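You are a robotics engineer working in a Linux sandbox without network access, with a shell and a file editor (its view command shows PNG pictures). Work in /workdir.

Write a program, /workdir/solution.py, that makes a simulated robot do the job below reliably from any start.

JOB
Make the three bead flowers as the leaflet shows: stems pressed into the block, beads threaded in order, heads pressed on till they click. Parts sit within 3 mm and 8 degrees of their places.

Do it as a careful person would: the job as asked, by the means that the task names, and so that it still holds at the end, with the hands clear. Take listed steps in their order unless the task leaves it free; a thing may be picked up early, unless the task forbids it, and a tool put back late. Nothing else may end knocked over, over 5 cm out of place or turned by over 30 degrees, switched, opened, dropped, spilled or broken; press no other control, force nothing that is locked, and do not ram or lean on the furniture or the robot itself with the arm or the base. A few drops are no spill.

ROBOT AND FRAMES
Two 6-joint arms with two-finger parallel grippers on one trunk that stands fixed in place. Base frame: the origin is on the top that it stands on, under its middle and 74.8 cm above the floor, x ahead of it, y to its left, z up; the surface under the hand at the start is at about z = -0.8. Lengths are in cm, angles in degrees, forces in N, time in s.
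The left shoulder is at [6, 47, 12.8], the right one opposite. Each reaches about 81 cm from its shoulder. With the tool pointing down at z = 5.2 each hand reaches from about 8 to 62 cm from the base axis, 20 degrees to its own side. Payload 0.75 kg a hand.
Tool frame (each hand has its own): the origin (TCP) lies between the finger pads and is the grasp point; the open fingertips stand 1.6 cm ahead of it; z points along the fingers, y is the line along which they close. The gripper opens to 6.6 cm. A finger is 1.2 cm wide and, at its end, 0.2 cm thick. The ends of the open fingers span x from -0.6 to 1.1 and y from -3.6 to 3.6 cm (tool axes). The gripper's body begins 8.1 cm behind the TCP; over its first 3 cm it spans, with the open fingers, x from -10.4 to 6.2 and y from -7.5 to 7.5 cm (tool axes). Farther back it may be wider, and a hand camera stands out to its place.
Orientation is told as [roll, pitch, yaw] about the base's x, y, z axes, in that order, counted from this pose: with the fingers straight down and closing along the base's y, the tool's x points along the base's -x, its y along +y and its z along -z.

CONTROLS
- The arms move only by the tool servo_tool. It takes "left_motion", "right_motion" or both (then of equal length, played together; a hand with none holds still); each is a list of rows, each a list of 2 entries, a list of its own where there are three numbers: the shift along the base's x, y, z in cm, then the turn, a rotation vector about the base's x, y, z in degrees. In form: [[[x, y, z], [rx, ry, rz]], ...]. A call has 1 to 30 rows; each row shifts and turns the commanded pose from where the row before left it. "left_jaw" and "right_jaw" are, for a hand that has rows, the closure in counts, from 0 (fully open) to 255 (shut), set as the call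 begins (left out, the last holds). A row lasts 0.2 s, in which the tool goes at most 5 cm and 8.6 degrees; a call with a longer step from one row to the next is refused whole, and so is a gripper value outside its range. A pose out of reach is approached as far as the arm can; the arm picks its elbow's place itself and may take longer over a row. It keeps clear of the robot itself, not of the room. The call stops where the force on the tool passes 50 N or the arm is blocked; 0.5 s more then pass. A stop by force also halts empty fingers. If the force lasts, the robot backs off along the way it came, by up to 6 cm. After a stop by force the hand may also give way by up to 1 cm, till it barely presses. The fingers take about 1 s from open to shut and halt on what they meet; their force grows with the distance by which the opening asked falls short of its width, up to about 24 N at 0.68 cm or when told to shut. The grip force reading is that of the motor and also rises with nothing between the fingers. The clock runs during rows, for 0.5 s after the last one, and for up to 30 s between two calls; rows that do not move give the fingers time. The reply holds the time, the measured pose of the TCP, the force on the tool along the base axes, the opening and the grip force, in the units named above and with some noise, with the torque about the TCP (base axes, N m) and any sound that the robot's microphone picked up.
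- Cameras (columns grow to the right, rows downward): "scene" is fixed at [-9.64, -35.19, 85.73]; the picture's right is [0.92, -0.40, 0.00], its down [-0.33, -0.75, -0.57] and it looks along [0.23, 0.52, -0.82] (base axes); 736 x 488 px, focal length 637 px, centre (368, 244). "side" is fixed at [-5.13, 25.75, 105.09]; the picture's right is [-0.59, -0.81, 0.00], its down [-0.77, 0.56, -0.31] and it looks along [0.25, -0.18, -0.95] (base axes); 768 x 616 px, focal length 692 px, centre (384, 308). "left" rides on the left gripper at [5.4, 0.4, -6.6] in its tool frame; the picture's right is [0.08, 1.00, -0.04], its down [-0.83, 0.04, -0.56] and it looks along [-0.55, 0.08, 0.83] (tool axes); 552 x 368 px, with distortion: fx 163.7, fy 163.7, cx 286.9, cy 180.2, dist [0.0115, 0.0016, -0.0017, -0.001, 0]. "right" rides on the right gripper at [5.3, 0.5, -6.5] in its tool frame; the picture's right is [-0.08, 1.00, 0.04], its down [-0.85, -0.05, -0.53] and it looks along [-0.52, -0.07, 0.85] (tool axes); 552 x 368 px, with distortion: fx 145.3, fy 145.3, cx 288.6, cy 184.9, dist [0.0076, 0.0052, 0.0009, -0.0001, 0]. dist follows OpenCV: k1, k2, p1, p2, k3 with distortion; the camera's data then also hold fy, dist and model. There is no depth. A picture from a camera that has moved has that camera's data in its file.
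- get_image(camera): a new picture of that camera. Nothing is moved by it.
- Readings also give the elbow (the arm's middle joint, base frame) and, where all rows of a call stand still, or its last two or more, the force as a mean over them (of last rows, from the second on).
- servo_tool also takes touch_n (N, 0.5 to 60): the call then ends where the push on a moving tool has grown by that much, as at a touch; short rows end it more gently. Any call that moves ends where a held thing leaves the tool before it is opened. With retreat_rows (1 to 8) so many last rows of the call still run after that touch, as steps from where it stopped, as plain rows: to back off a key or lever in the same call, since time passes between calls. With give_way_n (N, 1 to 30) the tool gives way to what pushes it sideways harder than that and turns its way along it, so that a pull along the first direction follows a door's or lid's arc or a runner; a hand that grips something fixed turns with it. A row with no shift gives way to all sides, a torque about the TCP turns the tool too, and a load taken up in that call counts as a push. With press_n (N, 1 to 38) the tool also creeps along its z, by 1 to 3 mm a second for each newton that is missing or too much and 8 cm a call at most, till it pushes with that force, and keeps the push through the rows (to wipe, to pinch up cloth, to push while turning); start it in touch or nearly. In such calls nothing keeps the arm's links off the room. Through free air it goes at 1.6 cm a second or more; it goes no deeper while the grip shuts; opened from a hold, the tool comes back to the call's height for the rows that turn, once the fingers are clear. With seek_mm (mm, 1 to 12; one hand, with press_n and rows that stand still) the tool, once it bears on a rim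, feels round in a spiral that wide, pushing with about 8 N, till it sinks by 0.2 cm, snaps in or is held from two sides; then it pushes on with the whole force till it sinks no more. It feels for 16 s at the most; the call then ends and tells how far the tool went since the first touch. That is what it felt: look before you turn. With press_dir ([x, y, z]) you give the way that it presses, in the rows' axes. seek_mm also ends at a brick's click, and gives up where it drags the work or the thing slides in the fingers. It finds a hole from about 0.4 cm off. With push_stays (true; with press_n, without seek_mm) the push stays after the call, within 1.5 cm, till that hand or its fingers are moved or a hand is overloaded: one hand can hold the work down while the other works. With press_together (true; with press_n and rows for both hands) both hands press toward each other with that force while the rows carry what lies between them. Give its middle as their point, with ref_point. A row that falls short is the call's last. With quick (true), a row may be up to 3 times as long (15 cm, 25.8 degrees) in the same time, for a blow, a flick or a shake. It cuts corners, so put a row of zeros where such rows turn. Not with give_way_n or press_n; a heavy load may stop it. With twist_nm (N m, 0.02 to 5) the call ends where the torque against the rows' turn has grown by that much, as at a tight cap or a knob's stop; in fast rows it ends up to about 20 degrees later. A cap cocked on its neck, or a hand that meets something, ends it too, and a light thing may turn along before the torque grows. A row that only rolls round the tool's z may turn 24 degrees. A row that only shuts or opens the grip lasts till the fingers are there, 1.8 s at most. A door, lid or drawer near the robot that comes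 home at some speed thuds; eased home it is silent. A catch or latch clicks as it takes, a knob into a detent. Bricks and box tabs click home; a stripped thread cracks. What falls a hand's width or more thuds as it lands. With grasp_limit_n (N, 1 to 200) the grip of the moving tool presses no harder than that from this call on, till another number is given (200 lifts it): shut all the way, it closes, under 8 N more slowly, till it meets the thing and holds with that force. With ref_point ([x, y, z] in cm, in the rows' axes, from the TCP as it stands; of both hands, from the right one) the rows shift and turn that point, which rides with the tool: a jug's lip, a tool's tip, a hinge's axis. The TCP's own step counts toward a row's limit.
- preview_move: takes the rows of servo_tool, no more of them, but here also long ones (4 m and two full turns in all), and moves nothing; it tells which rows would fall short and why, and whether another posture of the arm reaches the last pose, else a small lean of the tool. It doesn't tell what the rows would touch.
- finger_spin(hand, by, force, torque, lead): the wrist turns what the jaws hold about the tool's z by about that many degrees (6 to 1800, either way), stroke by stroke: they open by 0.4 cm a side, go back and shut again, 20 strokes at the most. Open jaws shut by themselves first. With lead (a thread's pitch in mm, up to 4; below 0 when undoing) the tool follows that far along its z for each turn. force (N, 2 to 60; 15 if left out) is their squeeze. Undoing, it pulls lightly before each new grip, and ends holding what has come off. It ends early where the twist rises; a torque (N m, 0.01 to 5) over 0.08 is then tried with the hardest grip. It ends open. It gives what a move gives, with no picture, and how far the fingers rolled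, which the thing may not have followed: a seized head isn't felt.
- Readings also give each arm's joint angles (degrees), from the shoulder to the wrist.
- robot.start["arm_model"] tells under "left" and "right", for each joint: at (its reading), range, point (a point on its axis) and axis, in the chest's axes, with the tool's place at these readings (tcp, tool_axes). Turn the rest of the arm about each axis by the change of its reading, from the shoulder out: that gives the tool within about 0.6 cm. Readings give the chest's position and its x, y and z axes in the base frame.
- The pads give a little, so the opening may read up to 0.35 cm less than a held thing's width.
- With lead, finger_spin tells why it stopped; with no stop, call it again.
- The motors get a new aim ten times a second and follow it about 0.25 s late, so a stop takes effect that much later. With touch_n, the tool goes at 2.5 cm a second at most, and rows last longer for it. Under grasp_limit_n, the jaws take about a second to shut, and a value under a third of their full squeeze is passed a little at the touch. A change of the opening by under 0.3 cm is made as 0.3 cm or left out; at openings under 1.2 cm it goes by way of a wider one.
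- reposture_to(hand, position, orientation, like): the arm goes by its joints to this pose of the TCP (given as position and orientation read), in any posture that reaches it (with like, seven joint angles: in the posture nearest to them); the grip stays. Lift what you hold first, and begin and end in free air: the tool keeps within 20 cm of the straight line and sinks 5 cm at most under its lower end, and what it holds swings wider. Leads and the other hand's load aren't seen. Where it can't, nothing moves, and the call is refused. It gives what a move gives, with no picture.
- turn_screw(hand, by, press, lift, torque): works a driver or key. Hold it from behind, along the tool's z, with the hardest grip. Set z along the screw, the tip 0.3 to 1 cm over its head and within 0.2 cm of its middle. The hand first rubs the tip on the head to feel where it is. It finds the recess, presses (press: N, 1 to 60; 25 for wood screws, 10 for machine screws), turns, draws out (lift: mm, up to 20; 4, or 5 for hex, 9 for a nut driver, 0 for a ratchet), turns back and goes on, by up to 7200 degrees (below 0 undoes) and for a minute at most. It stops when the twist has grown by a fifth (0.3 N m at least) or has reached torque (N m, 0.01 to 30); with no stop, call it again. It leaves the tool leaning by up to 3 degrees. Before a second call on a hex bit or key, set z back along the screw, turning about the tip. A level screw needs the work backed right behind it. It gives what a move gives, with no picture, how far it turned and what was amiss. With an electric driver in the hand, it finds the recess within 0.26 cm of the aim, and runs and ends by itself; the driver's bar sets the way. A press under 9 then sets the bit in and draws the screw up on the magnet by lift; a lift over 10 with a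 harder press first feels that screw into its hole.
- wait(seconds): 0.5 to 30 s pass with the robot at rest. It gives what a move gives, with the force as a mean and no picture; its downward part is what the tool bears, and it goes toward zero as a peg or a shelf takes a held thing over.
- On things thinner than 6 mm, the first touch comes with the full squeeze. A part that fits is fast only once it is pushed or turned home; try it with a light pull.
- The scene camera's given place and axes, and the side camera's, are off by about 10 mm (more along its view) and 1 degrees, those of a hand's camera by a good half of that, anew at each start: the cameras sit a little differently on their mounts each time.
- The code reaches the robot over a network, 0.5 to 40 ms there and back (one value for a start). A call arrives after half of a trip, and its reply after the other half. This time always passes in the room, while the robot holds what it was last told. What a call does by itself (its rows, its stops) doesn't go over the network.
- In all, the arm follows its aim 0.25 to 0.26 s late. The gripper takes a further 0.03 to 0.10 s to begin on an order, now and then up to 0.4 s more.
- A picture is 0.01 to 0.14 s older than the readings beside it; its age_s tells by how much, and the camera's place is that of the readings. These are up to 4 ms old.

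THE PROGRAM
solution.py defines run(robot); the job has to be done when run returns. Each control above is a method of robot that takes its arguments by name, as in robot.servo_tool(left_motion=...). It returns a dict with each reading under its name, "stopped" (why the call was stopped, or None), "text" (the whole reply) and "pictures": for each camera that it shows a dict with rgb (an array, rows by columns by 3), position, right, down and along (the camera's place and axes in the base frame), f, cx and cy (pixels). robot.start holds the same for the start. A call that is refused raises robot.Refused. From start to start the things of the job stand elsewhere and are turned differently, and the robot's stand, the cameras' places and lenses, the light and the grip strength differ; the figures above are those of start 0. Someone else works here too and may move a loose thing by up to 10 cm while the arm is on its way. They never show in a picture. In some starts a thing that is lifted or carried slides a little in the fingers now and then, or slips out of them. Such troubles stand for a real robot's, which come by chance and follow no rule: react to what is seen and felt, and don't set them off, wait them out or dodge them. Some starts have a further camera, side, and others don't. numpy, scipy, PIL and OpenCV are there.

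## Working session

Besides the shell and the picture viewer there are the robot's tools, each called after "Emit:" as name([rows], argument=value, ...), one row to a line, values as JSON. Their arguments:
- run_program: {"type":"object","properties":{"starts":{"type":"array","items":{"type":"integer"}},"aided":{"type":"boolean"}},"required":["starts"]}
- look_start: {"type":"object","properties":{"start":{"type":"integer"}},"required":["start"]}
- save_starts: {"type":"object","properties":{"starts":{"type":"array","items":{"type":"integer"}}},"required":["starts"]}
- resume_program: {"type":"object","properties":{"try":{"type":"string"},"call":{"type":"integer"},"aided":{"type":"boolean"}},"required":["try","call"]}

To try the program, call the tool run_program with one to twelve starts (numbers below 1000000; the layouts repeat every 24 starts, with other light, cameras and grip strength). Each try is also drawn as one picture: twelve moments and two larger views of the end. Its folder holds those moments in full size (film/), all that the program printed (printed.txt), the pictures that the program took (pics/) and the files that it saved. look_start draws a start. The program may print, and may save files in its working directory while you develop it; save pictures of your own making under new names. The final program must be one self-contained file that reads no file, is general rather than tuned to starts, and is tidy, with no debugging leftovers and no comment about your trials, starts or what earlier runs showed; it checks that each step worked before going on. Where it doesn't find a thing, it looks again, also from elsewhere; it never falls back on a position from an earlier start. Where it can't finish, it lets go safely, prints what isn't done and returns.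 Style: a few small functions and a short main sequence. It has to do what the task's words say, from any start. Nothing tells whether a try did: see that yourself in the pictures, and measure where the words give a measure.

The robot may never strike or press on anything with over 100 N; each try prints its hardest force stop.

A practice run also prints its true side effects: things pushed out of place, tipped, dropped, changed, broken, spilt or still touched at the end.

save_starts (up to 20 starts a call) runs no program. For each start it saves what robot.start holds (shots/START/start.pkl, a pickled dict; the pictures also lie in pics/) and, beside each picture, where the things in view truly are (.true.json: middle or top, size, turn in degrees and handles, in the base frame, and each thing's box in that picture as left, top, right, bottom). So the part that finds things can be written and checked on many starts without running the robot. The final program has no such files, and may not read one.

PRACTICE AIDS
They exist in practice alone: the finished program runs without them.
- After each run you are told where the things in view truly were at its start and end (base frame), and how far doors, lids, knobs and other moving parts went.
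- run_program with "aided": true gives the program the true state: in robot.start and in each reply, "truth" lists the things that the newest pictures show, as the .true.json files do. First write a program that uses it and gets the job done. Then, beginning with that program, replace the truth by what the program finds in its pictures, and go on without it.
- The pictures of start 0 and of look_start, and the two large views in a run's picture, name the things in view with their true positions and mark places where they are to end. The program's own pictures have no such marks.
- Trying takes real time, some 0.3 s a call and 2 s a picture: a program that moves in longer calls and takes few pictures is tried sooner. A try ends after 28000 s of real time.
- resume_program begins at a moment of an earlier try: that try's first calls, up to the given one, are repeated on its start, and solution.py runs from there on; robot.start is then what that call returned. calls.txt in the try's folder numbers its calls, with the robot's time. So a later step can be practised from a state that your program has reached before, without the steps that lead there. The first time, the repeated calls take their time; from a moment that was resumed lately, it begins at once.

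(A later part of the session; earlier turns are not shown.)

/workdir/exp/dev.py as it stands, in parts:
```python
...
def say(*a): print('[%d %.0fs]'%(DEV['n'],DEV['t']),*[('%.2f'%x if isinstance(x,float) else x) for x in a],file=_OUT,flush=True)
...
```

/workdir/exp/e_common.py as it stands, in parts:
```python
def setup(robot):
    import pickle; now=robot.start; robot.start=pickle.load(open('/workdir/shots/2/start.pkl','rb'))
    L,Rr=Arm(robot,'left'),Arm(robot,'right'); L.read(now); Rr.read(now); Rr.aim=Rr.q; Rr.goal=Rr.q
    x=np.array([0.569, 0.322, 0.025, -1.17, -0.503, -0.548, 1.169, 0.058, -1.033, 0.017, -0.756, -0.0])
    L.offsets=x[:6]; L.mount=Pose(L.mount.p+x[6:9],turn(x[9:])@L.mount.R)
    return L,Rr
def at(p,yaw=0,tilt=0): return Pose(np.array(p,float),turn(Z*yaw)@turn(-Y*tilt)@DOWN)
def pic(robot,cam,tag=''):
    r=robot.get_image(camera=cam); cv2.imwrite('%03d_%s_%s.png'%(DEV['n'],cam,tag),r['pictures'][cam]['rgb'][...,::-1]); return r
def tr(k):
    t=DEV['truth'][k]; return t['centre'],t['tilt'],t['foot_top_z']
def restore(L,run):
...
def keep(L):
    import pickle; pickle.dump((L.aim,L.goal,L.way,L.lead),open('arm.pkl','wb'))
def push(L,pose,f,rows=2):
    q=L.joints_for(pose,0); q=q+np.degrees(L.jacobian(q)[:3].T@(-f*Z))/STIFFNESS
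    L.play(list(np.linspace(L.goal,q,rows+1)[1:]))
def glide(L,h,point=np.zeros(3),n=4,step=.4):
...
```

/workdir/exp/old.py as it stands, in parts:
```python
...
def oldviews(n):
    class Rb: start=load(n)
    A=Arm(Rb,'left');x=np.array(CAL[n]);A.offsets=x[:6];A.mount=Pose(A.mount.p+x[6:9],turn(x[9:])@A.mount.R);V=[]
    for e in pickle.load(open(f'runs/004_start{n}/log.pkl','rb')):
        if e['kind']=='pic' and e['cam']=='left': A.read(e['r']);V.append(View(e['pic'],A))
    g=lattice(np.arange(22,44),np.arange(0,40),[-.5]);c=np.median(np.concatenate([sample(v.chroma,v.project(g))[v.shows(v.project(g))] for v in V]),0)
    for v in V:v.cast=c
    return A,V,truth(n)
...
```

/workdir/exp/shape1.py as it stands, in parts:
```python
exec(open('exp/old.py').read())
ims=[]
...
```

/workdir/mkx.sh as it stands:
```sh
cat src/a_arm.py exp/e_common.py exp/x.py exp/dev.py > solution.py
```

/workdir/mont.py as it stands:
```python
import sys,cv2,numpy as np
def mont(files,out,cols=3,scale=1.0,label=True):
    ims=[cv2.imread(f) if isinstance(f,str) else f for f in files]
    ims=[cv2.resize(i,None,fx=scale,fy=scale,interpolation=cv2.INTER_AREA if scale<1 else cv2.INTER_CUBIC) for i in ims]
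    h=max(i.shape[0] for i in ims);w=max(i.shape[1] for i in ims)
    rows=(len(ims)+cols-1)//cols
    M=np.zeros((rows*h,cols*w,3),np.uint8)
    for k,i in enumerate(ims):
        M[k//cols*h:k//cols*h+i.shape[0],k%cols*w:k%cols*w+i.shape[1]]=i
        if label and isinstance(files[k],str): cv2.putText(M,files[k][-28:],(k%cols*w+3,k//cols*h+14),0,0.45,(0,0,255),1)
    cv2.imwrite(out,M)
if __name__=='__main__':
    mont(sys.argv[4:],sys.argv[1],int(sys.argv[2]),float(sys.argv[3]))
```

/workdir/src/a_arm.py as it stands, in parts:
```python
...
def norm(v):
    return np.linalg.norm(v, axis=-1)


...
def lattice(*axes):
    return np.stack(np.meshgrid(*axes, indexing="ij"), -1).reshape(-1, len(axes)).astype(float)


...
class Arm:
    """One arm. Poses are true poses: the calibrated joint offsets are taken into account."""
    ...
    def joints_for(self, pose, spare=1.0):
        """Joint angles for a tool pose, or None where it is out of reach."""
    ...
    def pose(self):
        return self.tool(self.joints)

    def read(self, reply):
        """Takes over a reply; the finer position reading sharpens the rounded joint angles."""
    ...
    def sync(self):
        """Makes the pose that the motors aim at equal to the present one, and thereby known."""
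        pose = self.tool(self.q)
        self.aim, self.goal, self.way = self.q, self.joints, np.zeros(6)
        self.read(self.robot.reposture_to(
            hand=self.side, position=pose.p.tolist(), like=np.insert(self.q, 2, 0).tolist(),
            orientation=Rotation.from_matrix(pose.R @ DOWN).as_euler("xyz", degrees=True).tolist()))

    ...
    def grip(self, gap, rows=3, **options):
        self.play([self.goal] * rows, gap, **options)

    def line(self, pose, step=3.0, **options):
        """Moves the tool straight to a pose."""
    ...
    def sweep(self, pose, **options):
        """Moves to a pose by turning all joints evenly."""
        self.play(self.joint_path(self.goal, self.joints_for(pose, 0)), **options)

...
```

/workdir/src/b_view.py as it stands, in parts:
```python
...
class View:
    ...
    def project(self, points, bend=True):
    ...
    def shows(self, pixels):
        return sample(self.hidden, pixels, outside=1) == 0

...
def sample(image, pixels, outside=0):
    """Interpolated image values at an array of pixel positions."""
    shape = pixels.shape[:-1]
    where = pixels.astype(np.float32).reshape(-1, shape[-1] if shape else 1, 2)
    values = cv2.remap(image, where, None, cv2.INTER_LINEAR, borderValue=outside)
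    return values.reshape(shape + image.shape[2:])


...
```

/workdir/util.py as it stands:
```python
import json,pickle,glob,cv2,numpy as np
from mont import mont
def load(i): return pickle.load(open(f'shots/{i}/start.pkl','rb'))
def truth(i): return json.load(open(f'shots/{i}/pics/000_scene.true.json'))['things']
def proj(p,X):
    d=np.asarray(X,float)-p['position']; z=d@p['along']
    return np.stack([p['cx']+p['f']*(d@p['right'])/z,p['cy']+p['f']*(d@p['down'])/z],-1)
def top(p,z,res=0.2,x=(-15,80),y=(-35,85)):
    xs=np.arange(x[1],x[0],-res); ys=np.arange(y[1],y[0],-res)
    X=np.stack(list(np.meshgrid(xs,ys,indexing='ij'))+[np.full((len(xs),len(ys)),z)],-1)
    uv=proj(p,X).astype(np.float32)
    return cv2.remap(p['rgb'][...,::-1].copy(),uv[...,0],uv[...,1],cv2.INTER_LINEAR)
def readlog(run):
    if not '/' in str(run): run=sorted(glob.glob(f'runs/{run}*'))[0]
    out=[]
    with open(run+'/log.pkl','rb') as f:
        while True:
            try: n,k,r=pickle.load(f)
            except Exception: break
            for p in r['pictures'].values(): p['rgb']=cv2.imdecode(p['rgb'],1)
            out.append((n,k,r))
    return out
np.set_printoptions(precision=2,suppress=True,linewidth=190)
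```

```bash
cd /workdir && cat runs/018*/out.txt; tail -1 runs/018*/calls.txt | cut -c1-200; python3 mont.py tmp/m.png 3 1 runs/018*/0*.png
```

```text
[5 73s]     miss [-0.13 -0.13  0.2 ]
[6 74s]     miss [-0.13 -0.15  0.2 ]
[7 74s]     miss [-0.07 -0.    0.2 ]
[8 75s]     miss [-0.   -0.08 -0.04]
[9 76s] -0.20 [ 0.03 -0.05  0.06] ([29.3, 0.2, 11.2], 1, [10.0, 12.3]) [ 1.5 -3.   1.9] ([29.3, 0.2, 5.3], 0) [29.8, 7.4, 1.2] 2.38
[10 77s] -0.70 [ 0.03 -0.08 -0.4 ] ([29.3, 0.2, 10.7], 1, [9.6, 11.8]) [ 2.2 -2.9  2.2] ([29.3, 0.2, 5.3], 0) [29.8, 7.4, 1.2] 2.38
[11 78s] -2.50 [ 0.03 -0.08 -2.04] ([29.3, 0.2, 9.0], 1, [7.9, 10.2]) [ 0.6 -0.3  3.2] ([29.3, 0.2, 5.3], 0) [29.8, 7.4, 1.2] 2.38
[13 80s] open [ 0.03 -0.12 -2.28] ([29.3, 0.2, 4.0], 0, [2.9, 5.1]) [ 0.8 -2.7  1.5] ([29.3, 0.2, 5.3], 0) [29.8, 7.4, 1.2] 3.59
[15 80s] up [-0.16  0.05  2.65] ([29.3, 0.2, 4.0], 0, [2.9, 5.1]) [ 1.6 -0.3 -2.5] ([29.3, 0.2, 5.3], 0) [29.8, 7.4, 1.2] 3.59
[20 85s]     miss [-0.15 -0.14 -0.27]
[21 86s]     miss [-0.19 -0.1  -0.16]
[22 86s]     miss [-0.1  -0.05 -0.06]
[23 87s]     miss [-0.05 -0.04 -0.11]
[25 89s] 4.41 ([39.9, 3.2, 1.1], 0, [-0.4, 2.6])
[27 90s] 4.41 ([39.8, 3.1, 14.4], 1, [12.8, 15.9]) [ 0.25 -0.09  1.32]
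[28 92s] Traceback (most recent call last):
  File "solution.py", line 324, in run
    try: _run(Logged(robot))
         ~~~~^^^^^^^^^^^^^^^
  File "solution.py", line 286, in run
    Rr.sweep(at([23,0,19],70,70)); pic(robot,'right','under')
    ~~~~~~~~^^^^^^^^^^^^^^^^^^^^^
  File "solution.py", line 215, in sweep
    self.play(self.joint_path(self.goal, self.joints_for(pose, 0)), **options)
              ~~~~~~~~~~~~~~~^^^^^^^^^^^^^^^^^^^^^^^^^^^^^^^^^^^^^
  File "solution.py", line 209, in joint_path
    poses = [self.tool(q) for q in np.linspace(start, end, 9)]
                                   ~~~~~~~~~~~^^^^^^^^^^^^^^^
    delta = np.subtract(stop, start, dtype=type(dt))
TypeError: unsupported operand type(s) for -: 'NoneType' and 'float'

[28 92s] real time 24.18 cpu 0.57
84 91.9 s servo_tool
```

View /workdir/tmp/m.png

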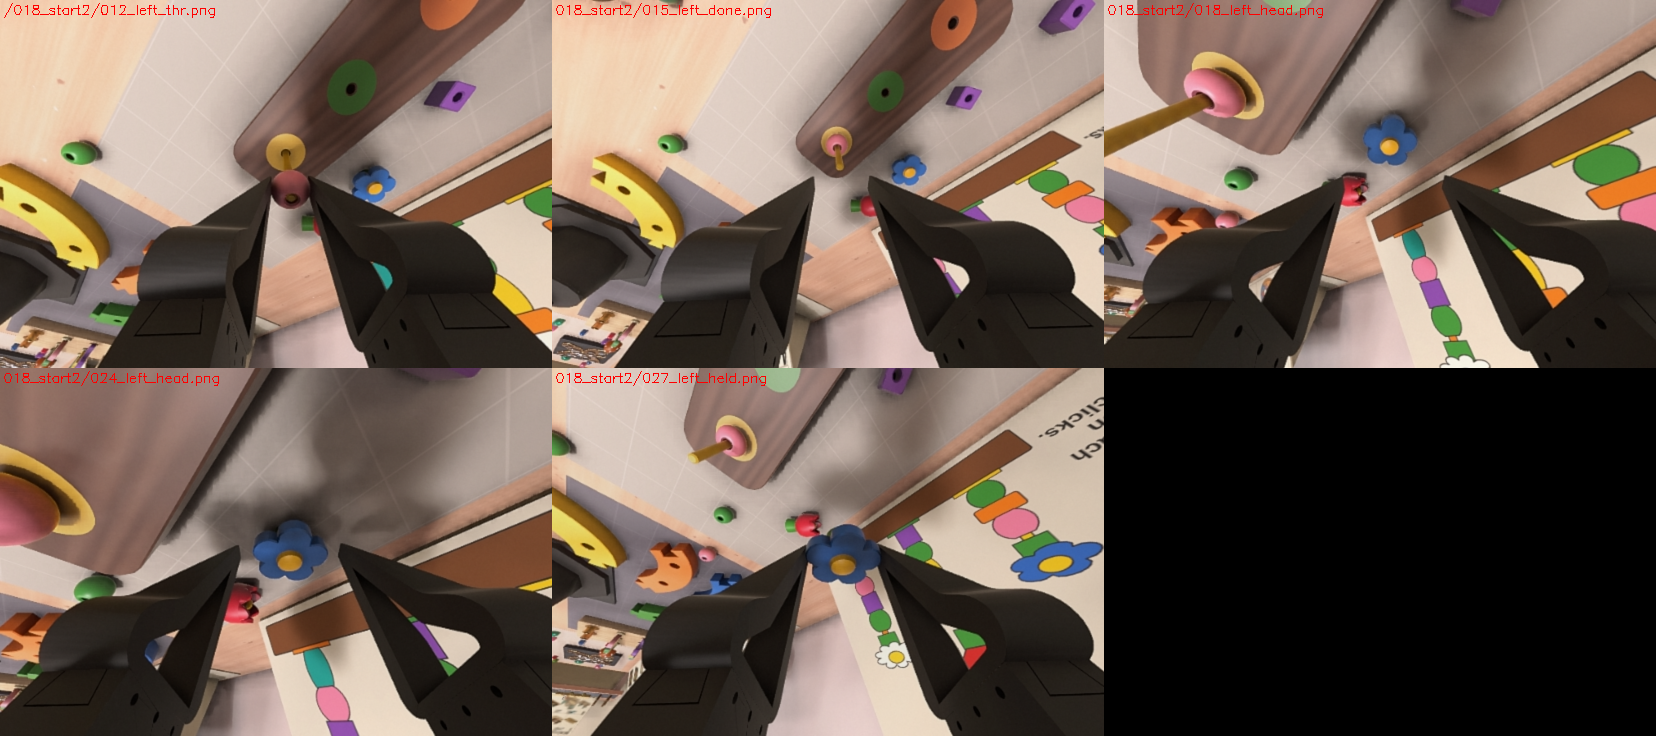

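```bash
cd /workdir && python3 - <<'E'
from util import *
exec(open('src/a_arm.py').read()+open('exp/e_common.py').read())
class Rb: start=load(2)
R=Arm(Rb,'right')
for p in ([23,0,19],[22,2,19],[23,1,17]):
  for y in (30,45,70):
    for t in (45,55,65): print(p,y,t,R.joints_for(at(p,y,t),0))
print(R.limits)
E
cat > exp/x.py <<'E'
def run(robot):
    L,Rr=setup(robot)
    L.sync(); Rr.sync()
    top=np.array([29.3,0.15,10.0])
    mouth=np.array([.25,-.09,1.32])+at([0,0,0],0,12).R.T@(-1.5*Z)
    rep=lambda t,k=10:say(t,L.pose(mouth)-top,tr(k),L.force,tr(13)[:2],tr(0)[0],L.gap)
    L.sweep(at([26,8,24],-20,12))
    Rr.sweep(at([24,4,15],70,55)); pic(robot,'right','under')
    Rr.sweep(at([32,-42,24]))
    h=at([0,0,0],-50,12); h=h+(top-h(mouth))
    L.sweep(h+4*Z)
    glide(L,h+.4*Z,mouth); pic(robot,'left','over'); rep('over',14); say(mouth); keep(L)
    for dz in (-.1,-.5,-.9):
        L.line(h+dz*Z,.5); rep(dz,14)
        if L.force[2]>6: break
    for f in (5,8,12,16,20,25,30):
        push(L,h+(L.pose(mouth)-top)*Z,f); rep(f,14)
        if tr(14)[1]>15: break
    push(L,h+(L.pose(mouth)-top)*Z,0,4); rep(0,14)
    L.grip(6.6); L.line(h+4*Z); pic(robot,'left','done'); rep('up',14)
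E
sh mkx.sh
```

```text
[23, 0, 19] 30 45 [ 83.19  10.47  95.15 -44.96  53.24  74.24]
[23, 0, 19] 30 55 [ 85.83   9.74 101.54 -61.53  50.44  89.79]
[23, 0, 19] 30 65 [ 88.01  10.45 106.88 -78.59  51.64 106.07]
[23, 0, 19] 45 45 [ 79.27   5.88 101.37 -38.42  39.85  57.06]
[23, 0, 19] 45 55 [ 81.29   4.39 108.75 -61.06  33.64  79.25]
[23, 0, 19] 45 65 [ 83.     4.57 114.94 -88.36  33.93 106.29]
[23, 0, 19] 70 45 [ 70.15   2.64 105.53  -0.23  26.83   0.31]
[23, 0, 19] 70 55 [ 70.16   0.51 113.65  -0.69  10.85   0.77]
[23, 0, 19] 70 65 None
[22, 2, 19] 30 45 [ 84.87  13.92  90.25 -44.63  55.41  74.4 ]
[22, 2, 19] 30 55 [ 87.44  13.14  96.71 -60.56  52.45  89.12]
[22, 2, 19] 30 65 [ 89.54  13.77 102.06 -77.    53.3  104.59]
[22, 2, 19] 45 45 [ 81.24   9.12  97.02 -38.76  41.89  58.26]
[22, 2, 19] 45 55 [ 83.25   7.6  104.49 -60.27  35.73  79.2 ]
[22, 2, 19] 45 65 [ 84.95   7.72 110.69 -85.96  35.69 104.52]
[22, 2, 19] 70 45 [ 72.63   5.45 101.92  -4.    27.71   5.41]
[22, 2, 19] 70 55 [ 72.8    3.26 110.19 -11.28  11.8   12.65]
[22, 2, 19] 70 65 None
[23, 1, 17] 30 45 [ 83.36  13.36  95.04 -46.54  51.41  76.9 ]
[23, 1, 17] 30 55 [ 85.94  12.91 101.17 -63.63  49.24  93.1 ]
[23, 1, 17] 30 65 [ 88.06  13.9  106.18 -80.74  51.19 109.55]
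[23, 1, 17] 45 45 [ 79.55   8.83 101.44 -40.98  37.69  60.46]
[23, 1, 17] 45 55 [ 81.52   7.66 108.58 -65.39  32.43  84.53]
[23, 1, 17] 45 65 [ 83.2    8.19 114.47 -92.92  34.14 111.93]
[23, 1, 17] 70 45 [ 70.68   5.58 105.81  -1.2   23.62   1.58]
[23, 1, 17] 70 55 None
[23, 1, 17] 70 65 None
[[-175.  175.]
 [-104.   70.]
 [   2.  178.]
 [-175.  175.]
 [-105.  126.]
 [-175.  175.]]
```

Emit:
resume_program(try="018_start2", call=84, aided=true)

```text
start 2: the program crashed; ended at 94 s after 3 calls; force stops 0; side effects: fl short head is still touched; picture: runs/019_start2/film.png
truly, at the start (base frame, cm): flower block middle [29.8, 7.4, 1.2], turned 86.0 degrees; round bead middle [48.0, 35.5, 0.7], turned 52.0 degrees; disc bead middle [28.9, 23.5, 0.2], turned -7.0 degrees; round bead middle [30.6, -21.9, 0.7], turned 121.0 degrees; cube bead middle [38.8, 23.1, 0.6], turned 108.0 degrees; round bead middle [30.4, -11.5, 0.7], turned -14.0 degrees; barrel bead middle [16.7, 21.7, 0.9], turned -62.0 degrees; disc bead middle [21.3, 26.8, 0.2], turned 8.0 degrees; round bead middle [12.1, 11.6, 0.7], turned -12.0 degrees; barrel bead middle [8.4, 0.5, 0.9], turned -136.0 degrees; round bead middle [21.7, 13.3, 0.7], turned 90.0 degrees; cube bead middle [37.9, 13.2, 0.6], turned -154.0 degrees; round bead middle [12.8, -14.5, 0.7], turned 177.0 degrees; short stem middle [28.1, 45.8, 4.9], turned 124.0 degrees; forget-me-not head middle [40.0, 3.2, 1.1], turned 86.0 degrees; long stem middle [40.5, 42.9, 7.3], turned -103.0 degrees
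truly, at the end (base frame, cm): flower block middle [29.8, 7.4, 1.2], turned 86.0 degrees; round bead middle [48.0, 35.5, 0.7], turned 52.0 degrees; disc bead middle [28.9, 23.5, 0.2], turned -7.0 degrees; round bead middle [30.6, -21.9, 0.7], turned 121.0 degrees; cube bead middle [38.8, 23.1, 0.6], turned 108.0 degrees; round bead middle [30.4, -11.5, 0.7], turned -14.0 degrees; barrel bead middle [16.7, 21.7, 0.9], turned -62.0 degrees; disc bead middle [21.3, 26.8, 0.2], turned 8.0 degrees; round bead middle [12.1, 11.6, 0.7], turned -12.0 degrees; barrel bead middle [8.4, 0.5, 0.9], turned -136.0 degrees; round bead middle [29.3, 0.2, 4.0], turned 106.0 degrees; cube bead middle [37.9, 13.2, 0.6], turned -154.0 degrees; round bead middle [12.8, -14.5, 0.7], turned 177.0 degrees; short stem middle [29.3, 0.2, 5.3], turned 86.0 degrees; forget-me-not head middle [25.8, 7.8, 21.4], turned 115.0 degrees; long stem middle [40.4, 42.9, 7.3], turned -103.0 degrees
Traceback (most recent call last):
  File "solution.py", line 316, in run
    try: _run(Logged(robot))
         ~~~~^^^^^^^^^^^^^^^
  File "solution.py", line 279, in run
    Rr.sweep(at([24,4,15],70,55)); pic(robot,'right','under')
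    ~~~~~~~~^^^^^^^^^^^^^^^^^^^^^
  File "solution.py", line 215, in sweep
    self.play(self.joint_path(self.goal, self.joints_for(pose, 0)), **options)
              ~~~~~~~~~~~~~~~^^^^^^^^^^^^^^^^^^^^^^^^^^^^^^^^^^^^^
  File "solution.py", line 209, in joint_path
    poses = [self.tool(q) for q in np.linspace(start, end, 9)]
                                   ~~~~~~~~~~~^^^^^^^^^^^^^^^
TypeError: unsupported operand type(s) for -: 'NoneType' and 'float'
```

```bash
cd /workdir && cat runs/019*/out.txt; tail -1 runs/019*/calls.txt | cut -c1-200; python3 mont.py tmp/m.png 3 1 runs/019*/0*.png
```

```text
[3 94s] Traceback (most recent call last):
  File "solution.py", line 316, in run
    try: _run(Logged(robot))
         ~~~~^^^^^^^^^^^^^^^
  File "solution.py", line 279, in run
    Rr.sweep(at([24,4,15],70,55)); pic(robot,'right','under')
    ~~~~~~~~^^^^^^^^^^^^^^^^^^^^^
  File "solution.py", line 215, in sweep
    self.play(self.joint_path(self.goal, self.joints_for(pose, 0)), **options)
              ~~~~~~~~~~~~~~~^^^^^^^^^^^^^^^^^^^^^^^^^^^^^^^^^^^^^
  File "solution.py", line 209, in joint_path
    poses = [self.tool(q) for q in np.linspace(start, end, 9)]
                                   ~~~~~~~~~~~^^^^^^^^^^^^^^^
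    delta = np.subtract(stop, start, dtype=type(dt))
TypeError: unsupported operand type(s) for -: 'NoneType' and 'float'

[3 94s] real time 2.67 cpu 0.36
87 94.3 s servo_tool[ WARN:0@0.007] global loadsave.cpp:275 findDecoder imread_('runs/019*/0*.png'): can't open/read file: check file path/integrity
Traceback (most recent call last):
  File "/workdir/mont.py", line 13, in <module>
    mont(sys.argv[4:],sys.argv[1],int(sys.argv[2]),float(sys.argv[3]))
    ~~~~^^^^^^^^^^^^^^^^^^^^^^^^^^^^^^^^^^^^^^^^^^^^^^^^^^^^^^^^^^^^^^
  File "/workdir/mont.py", line 4, in mont
    ims=[cv2.resize(i,None,fx=scale,fy=scale,interpolation=cv2.INTER_AREA if scale<1 else cv2.INTER_CUBIC) for i in ims]
         ~~~~~~~~~~^^^^^^^^^^^^^^^^^^^^^^^^^^^^^^^^^^^^^^^^^^^^^^^^^^^^^^^^^^^^^^^^^^^^^^^^^^^^^^^^^^^^^^^
cv2.error: OpenCV(4.12.0) /io/opencv/modules/imgproc/src/resize.cpp:4208: error: (-215:Assertion failed) !ssize.empty() in function 'resize'
```

View /workdir/tmp/m.png

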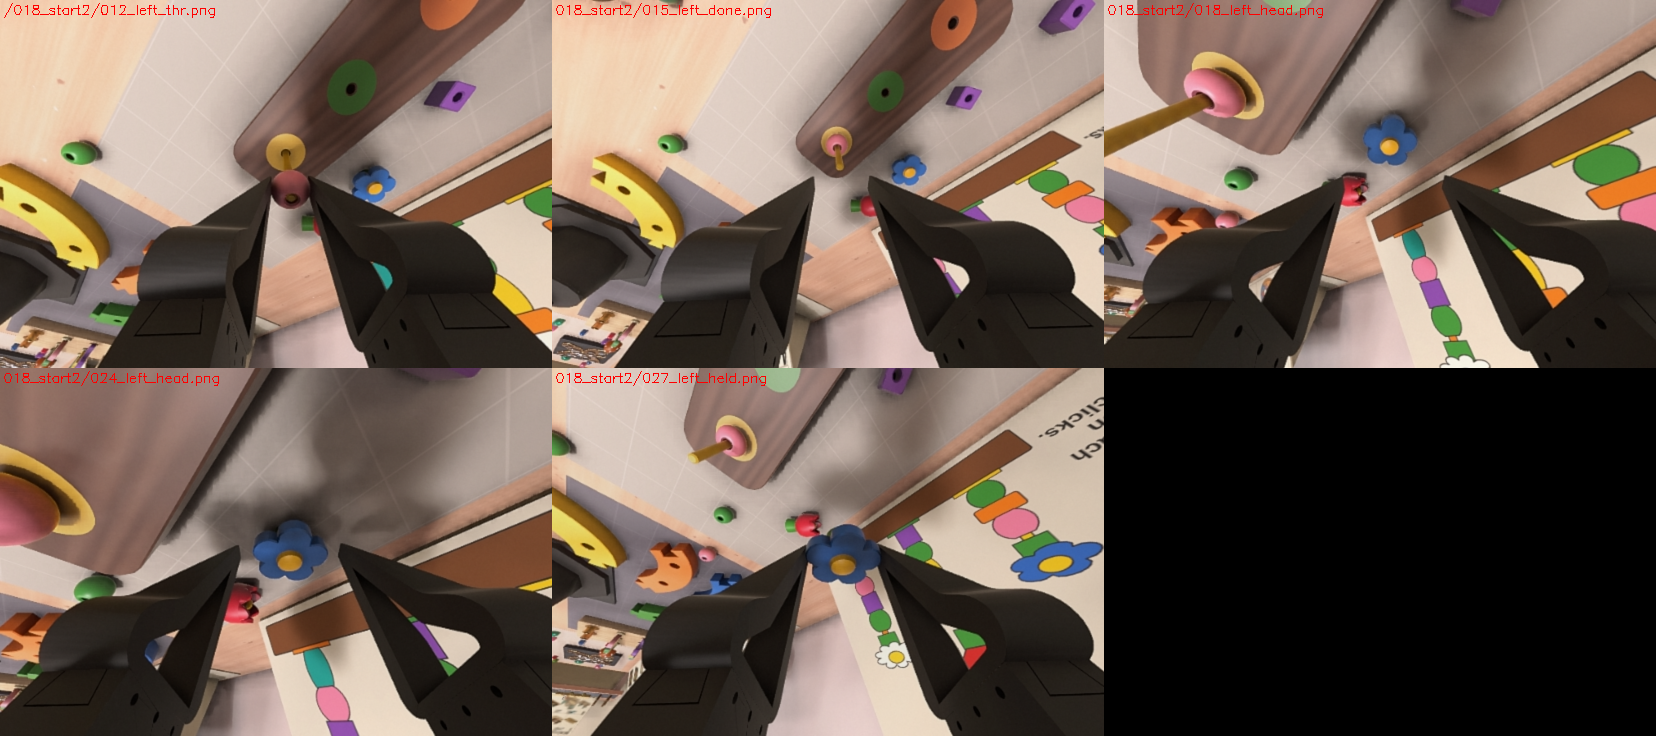

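```bash
cd /workdir && cat > tmp/o.py <<'E'
exec(open('exp/old.py').read())
A,V,T=oldviews(2)
res=.1
g=lattice(np.arange(60,0,-res),np.arange(60,-30,-res),[0.8]).reshape(600,900,3)
S=np.zeros((600,900,3));W=np.zeros((600,900))
for v in V:
    p=v.project(g); d=g-v.pose.p; w=v.shows(p)*(-d[...,2]/norm(d))**12*(d@v.pose.axis>1)
    S+=w[...,None]*sample(v.rgb,p);W+=w
im=(S/(W[...,None]+1e-12))[...,::-1].astype(np.uint8).copy()
for x in range(0,60,10): cv2.line(im,(0,int((60-x)/res)),(900,int((60-x)/res)),(0,0,0)); cv2.putText(im,str(x),(0,int((60-x)/res)),0,.5,(0,0,255))
for y in range(-30,60,10): cv2.line(im,(int((60-y)/res),0),(int((60-y)/res),600),(0,0,0)); cv2.putText(im,str(y),(int((60-y)/res),15),0,.5,(0,0,255))
cv2.imwrite('tmp/m.png',im)
E
python3 tmp/o.py
```

```text
(no output)
```

View /workdir/tmp/m.png

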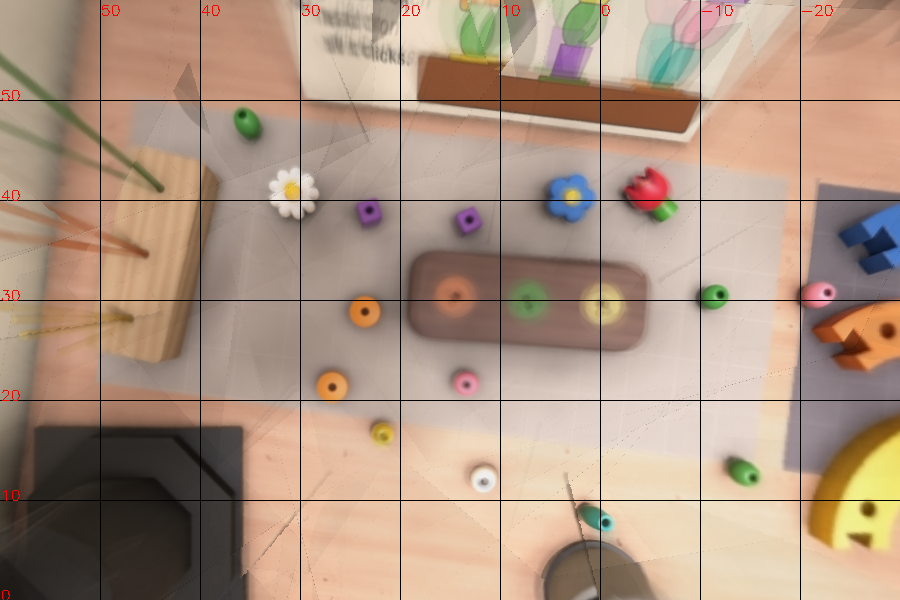

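```bash
cd /workdir && sed -i 's/Rr.sweep(at(\[24,4,15\],70,55))/Rr.sweep(at([22,2,15],70,45))/' exp/x.py && cat >> exp/x.py <<'E'
    def visit(tag,poses):
        for p,y,t in poses:
            g=at(p,y,t)
            if L.joints_for(g) is None: say('no',p,y,t); continue
            L.sweep(g); pic(robot,'left',tag)
    visit('tulip',[([40,-4,16],-50,25),([40,-4,10],-50,30),([41,-3,8],-90,30),([39,-7,13],-20,30)])
    L.sweep(at([36,5,22],-50,20)); L.sweep(at([36,28,20],-30,0))
    visit('daisy',[([40,30,7],-30,0),([40,30,5],-30,0),([39,30,5],0,35),([39,29,6],40,30)])
    L.sweep(at([36,28,20],0,0))
    visit('stems',[([34,38,17],70,0),([30,38,17],30,20),([38,37,18],100,10)])
    keep(L)
E
sh mkx.sh
```

```text
(no output)
```

Emit:
resume_program(try="018_start2", call=84, aided=true)

```text
start 2: the program ran to its end; ended at 145 s after 52 calls; force stops 0; side effects: none; picture: runs/020_start2/film.png
truly, at the start (base frame, cm): flower block middle [29.8, 7.4, 1.2], turned 86.0 degrees; round bead middle [48.0, 35.5, 0.7], turned 52.0 degrees; disc bead middle [28.9, 23.5, 0.2], turned -7.0 degrees; round bead middle [30.6, -21.9, 0.7], turned 121.0 degrees; cube bead middle [38.8, 23.1, 0.6], turned 108.0 degrees; round bead middle [30.4, -11.5, 0.7], turned -14.0 degrees; barrel bead middle [16.7, 21.7, 0.9], turned -62.0 degrees; disc bead middle [21.3, 26.8, 0.2], turned 8.0 degrees; round bead middle [12.1, 11.6, 0.7], turned -12.0 degrees; barrel bead middle [8.4, 0.5, 0.9], turned -136.0 degrees; round bead middle [21.7, 13.3, 0.7], turned 90.0 degrees; cube bead middle [37.9, 13.2, 0.6], turned -154.0 degrees; round bead middle [12.8, -14.5, 0.7], turned 177.0 degrees; short stem middle [28.1, 45.8, 4.9], turned 124.0 degrees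; forget-me-not head middle [40.0, 3.2, 1.1], turned 86.0 degrees; long stem middle [40.5, 42.9, 7.3], turned -103.0 degrees
truly, at the end (base frame, cm): flower block middle [29.9, 7.4, 1.2], turned 86.0 degrees; round bead middle [48.0, 35.5, 0.7], turned 52.0 degrees; disc bead middle [28.9, 23.5, 0.2], turned -7.0 degrees; round bead middle [30.6, -21.9, 0.7], turned 121.0 degrees; cube bead middle [38.8, 23.1, 0.6], turned 108.0 degrees; round bead middle [30.4, -11.5, 0.7], turned -14.0 degrees; barrel bead middle [16.7, 21.7, 0.9], turned -62.0 degrees; disc bead middle [21.3, 26.8, 0.2], turned 8.0 degrees; round bead middle [12.1, 11.6, 0.7], turned -12.0 degrees; barrel bead middle [8.4, 0.5, 0.9], turned -136.0 degrees; round bead middle [29.5, 0.1, 4.0], turned 107.0 degrees; cube bead middle [37.9, 13.2, 0.6], turned -154.0 degrees; round bead middle [12.8, -14.5, 0.7], turned 177.0 degrees; short stem middle [29.5, 0.1, 5.3], turned 86.0 degrees; forget-me-not head middle [29.5, 0.1, 10.3], turned 86.0 degrees; long stem middle [40.4, 42.9, 7.3], turned -103.0 degrees
```

```bash
cd /workdir && cat runs/020*/out.txt; tail -1 runs/020*/calls.txt | cut -c1-200; python3 mont.py tmp/m.png 4 .9 runs/020*/0*.png
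```

```text
[9 104s]     miss [ 0.01 -0.13  0.67]
[10 105s]     miss [ 0.01 -0.13  0.28]
[11 106s]     miss [-0.09  0.09 -0.15]
[12 107s]     miss [-0.04  0.01  0.  ]
[13 107s] over [ 0.04 -0.01  0.4 ] ([29.4, 0.1, 11.8], 1, [10.2, 13.4]) [ 2.2 -4.4  0.8] ([29.3, 0.2, 5.3], 0) [29.8, 7.4, 1.2] 4.41
[13 107s] [ 0.56 -0.09  2.79]
[14 107s] -0.10 [ 0.02  0.03 -0.04] ([29.4, 0.1, 11.4], 1, [9.8, 12.9]) [ 1.3 -2.9  4.5] ([29.3, 0.2, 5.3], 0) [29.8, 7.4, 1.2] 4.41
[15 108s] -0.50 [ 0.1  -0.12 -0.01] ([29.5, 0.0, 11.4], 1, [9.9, 13.0]) [ 1.7 -4.2  6. ] ([29.4, 0.1, 5.3], 1) [29.8, 7.4, 1.2] 4.41
[16 109s] -0.90 [ 0.1  -0.15 -0.06] ([29.5, -0.1, 11.4], 1, [9.8, 12.9]) [ 0.7 -2.3  7.6] ([29.4, 0.1, 5.3], 1) [29.8, 7.4, 1.2] 4.41
[17 110s] 5 [-0.17  0.23 -0.17] ([29.3, 0.3, 11.2], 2, [9.7, 12.8]) [-2.7  4.5 -1.9] ([29.3, 0.2, 5.3], 1) [29.8, 7.4, 1.2] 4.41
[18 111s] 8 [-0.25  0.26 -0.55] ([29.2, 0.4, 10.9], 2, [9.3, 12.5]) [ 1.1 -2.1  3.3] ([29.2, 0.3, 5.3], 1) [29.8, 7.5, 1.2] 4.41
[19 112s]    !! ['heard: snap']
[19 112s] 12 [-0.23  0.26 -1.12] ([29.2, 0.3, 10.3], 2, [8.7, 11.9]) [ 2.8 -4.7  7.1] ([29.2, 0.3, 5.3], 1) [29.8, 7.5, 1.2] 4.41
[20 113s] 16 [-0.2   0.13 -1.13] ([29.2, 0.2, 10.3], 1, [8.7, 11.8]) [ 0.8 -3.4 15. ] ([29.2, 0.3, 5.3], 0) [29.8, 7.5, 1.2] 4.41
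[21 114s] 20 [-0.23  0.22 -1.14] ([29.2, 0.3, 10.3], 1, [8.7, 11.9]) [-0.5 -2.2 18.8] ([29.2, 0.3, 5.3], 1) [29.8, 7.5, 1.2] 4.41
[22 114s] 25 [-0.25  0.23 -1.15] ([29.2, 0.3, 10.3], 1, [8.7, 11.8]) [ 0.7 -2.3 21.5] ([29.2, 0.3, 5.3], 1) [29.8, 7.5, 1.2] 4.41
[23 115s] 30 [-0.3   0.28 -1.14] ([29.1, 0.4, 10.3], 1, [8.7, 11.8]) [ 2.1 -5.4 27.4] ([29.2, 0.3, 5.3], 1) [29.8, 7.5, 1.2] 4.41
[24 117s] 0 [-0.08  0.05 -1.1 ] ([29.3, 0.1, 10.3], 1, [8.8, 11.9]) [ 0.6 -2.2 -3.3] ([29.4, 0.1, 5.4], 1) [29.9, 7.4, 1.3] 4.41
[27 119s] up [-0.06  0.09  3.89] ([29.5, 0.1, 10.3], 0, [8.8, 11.8]) [-0.4 -0.4 -2.8] ([29.5, 0.1, 5.3], 0) [29.9, 7.4, 1.2] 6.59
[52 145s] real time 69.60 cpu 0.83
136 145.5 s get_image
```

View /workdir/tmp/m.png

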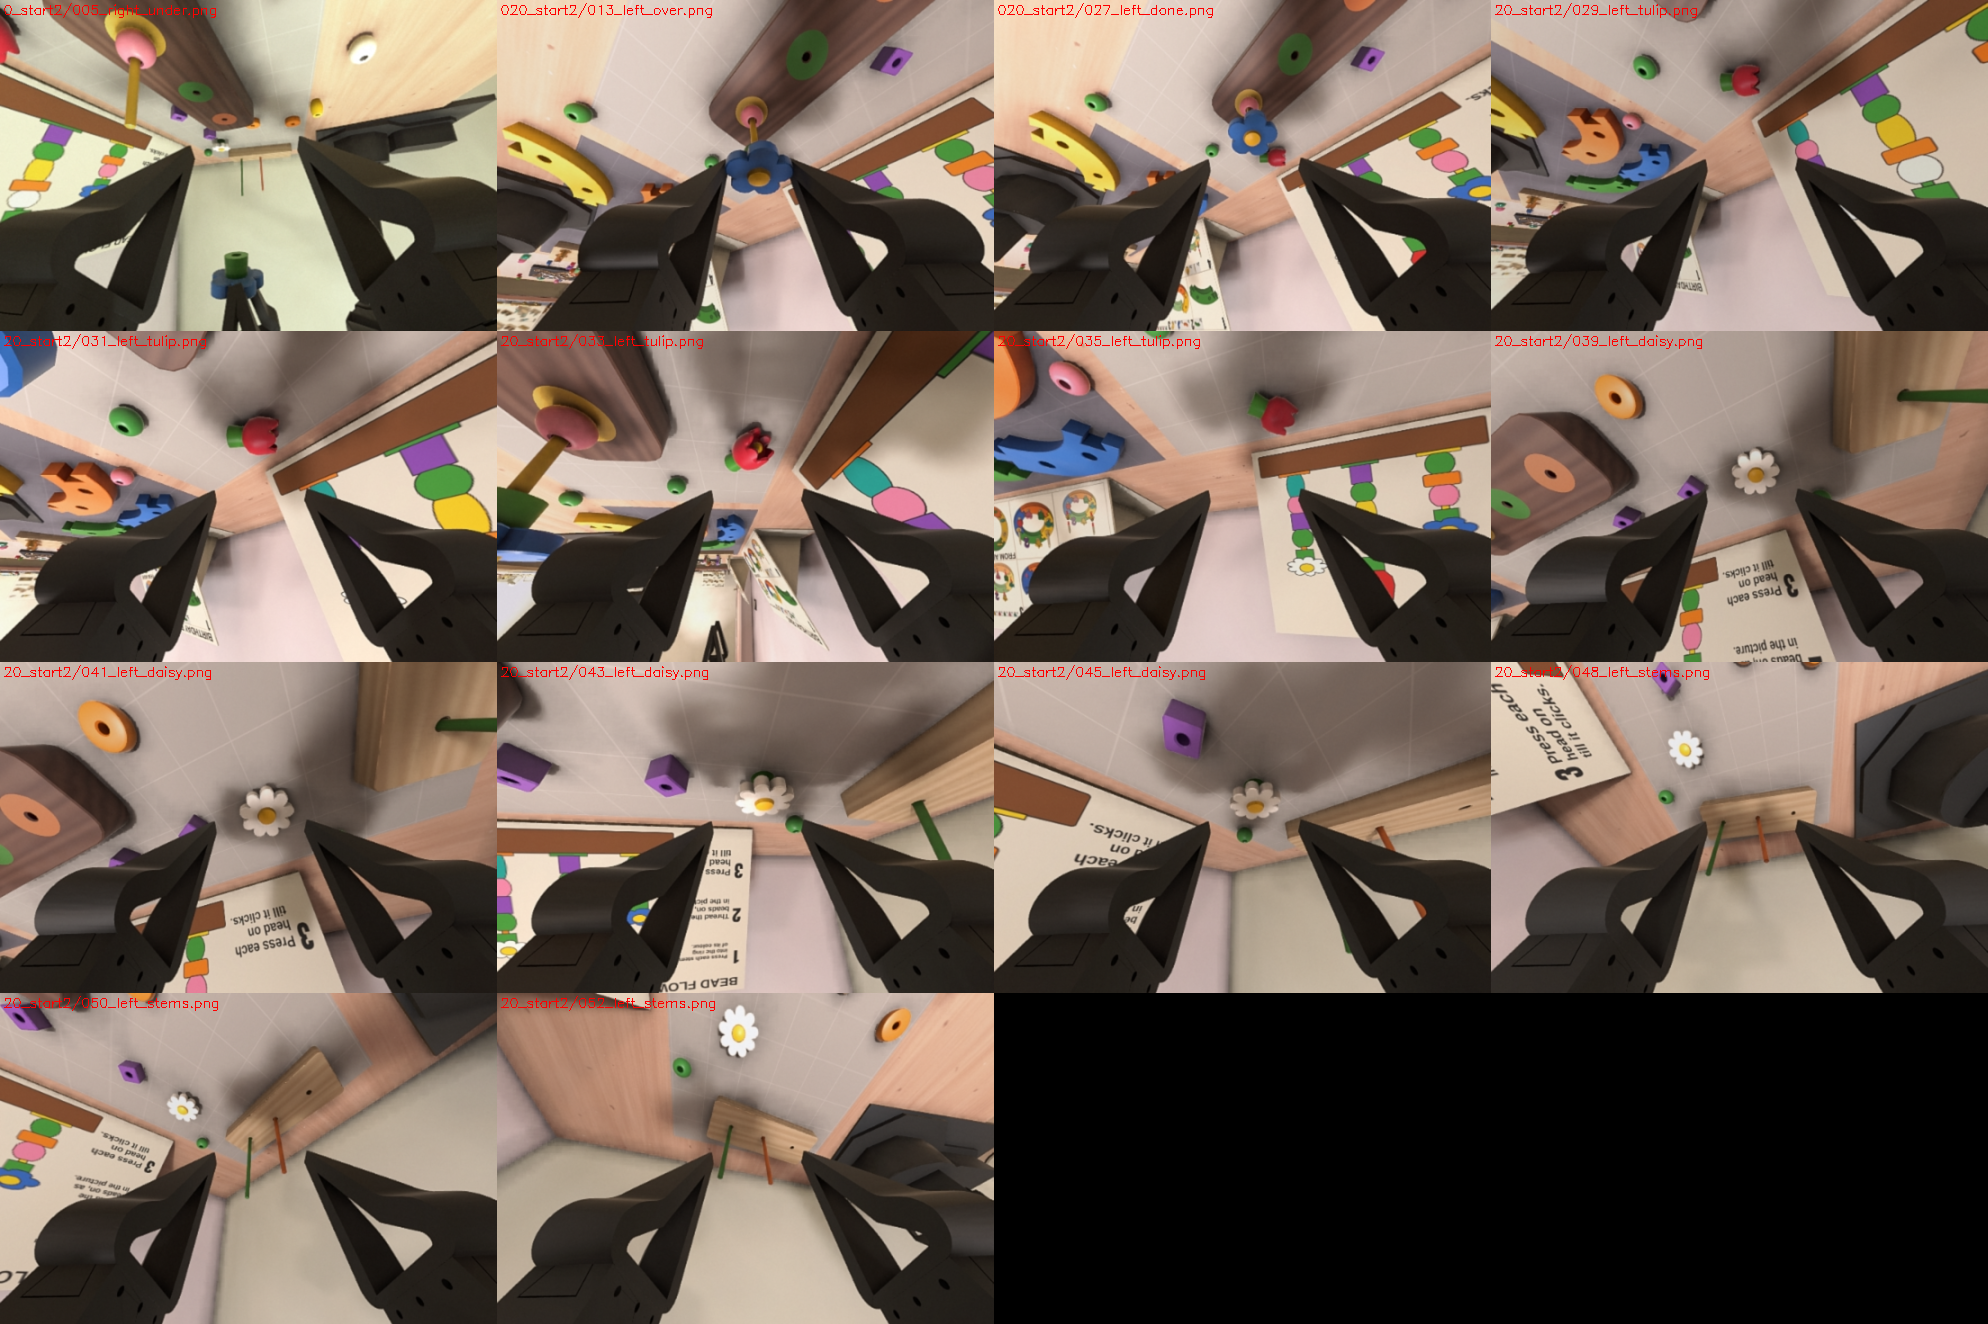

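```bash
cd /workdir
cat > tmp/o.py <<'E'
import sys;sys.path.insert(0,'.')
from util import *
ims=[]
for i in range(24):
    s=load(i);z=truth(i)[0]['foot_top_z'][0];r=.32
    im=top(s['pictures']['side'],z,r,(-10,80),(-65,80)).copy()
    for x in (0,20,40,60): cv2.line(im,(0,int((80-x)/r)),(900,int((80-x)/r)),(255,0,0))
    for y in (-60,-40,-20,0,20,40,60): cv2.line(im,(int((80-y)/r),0),(int((80-y)/r),600),(255,0,0) if y else (0,0,255))
    cv2.putText(im,str(i),(3,20),0,.7,(0,0,255),2); ims.append(im)
mont(ims,'tmp/m.png',4)
E
python3 tmp/o.py
```

```text
(no output)
```

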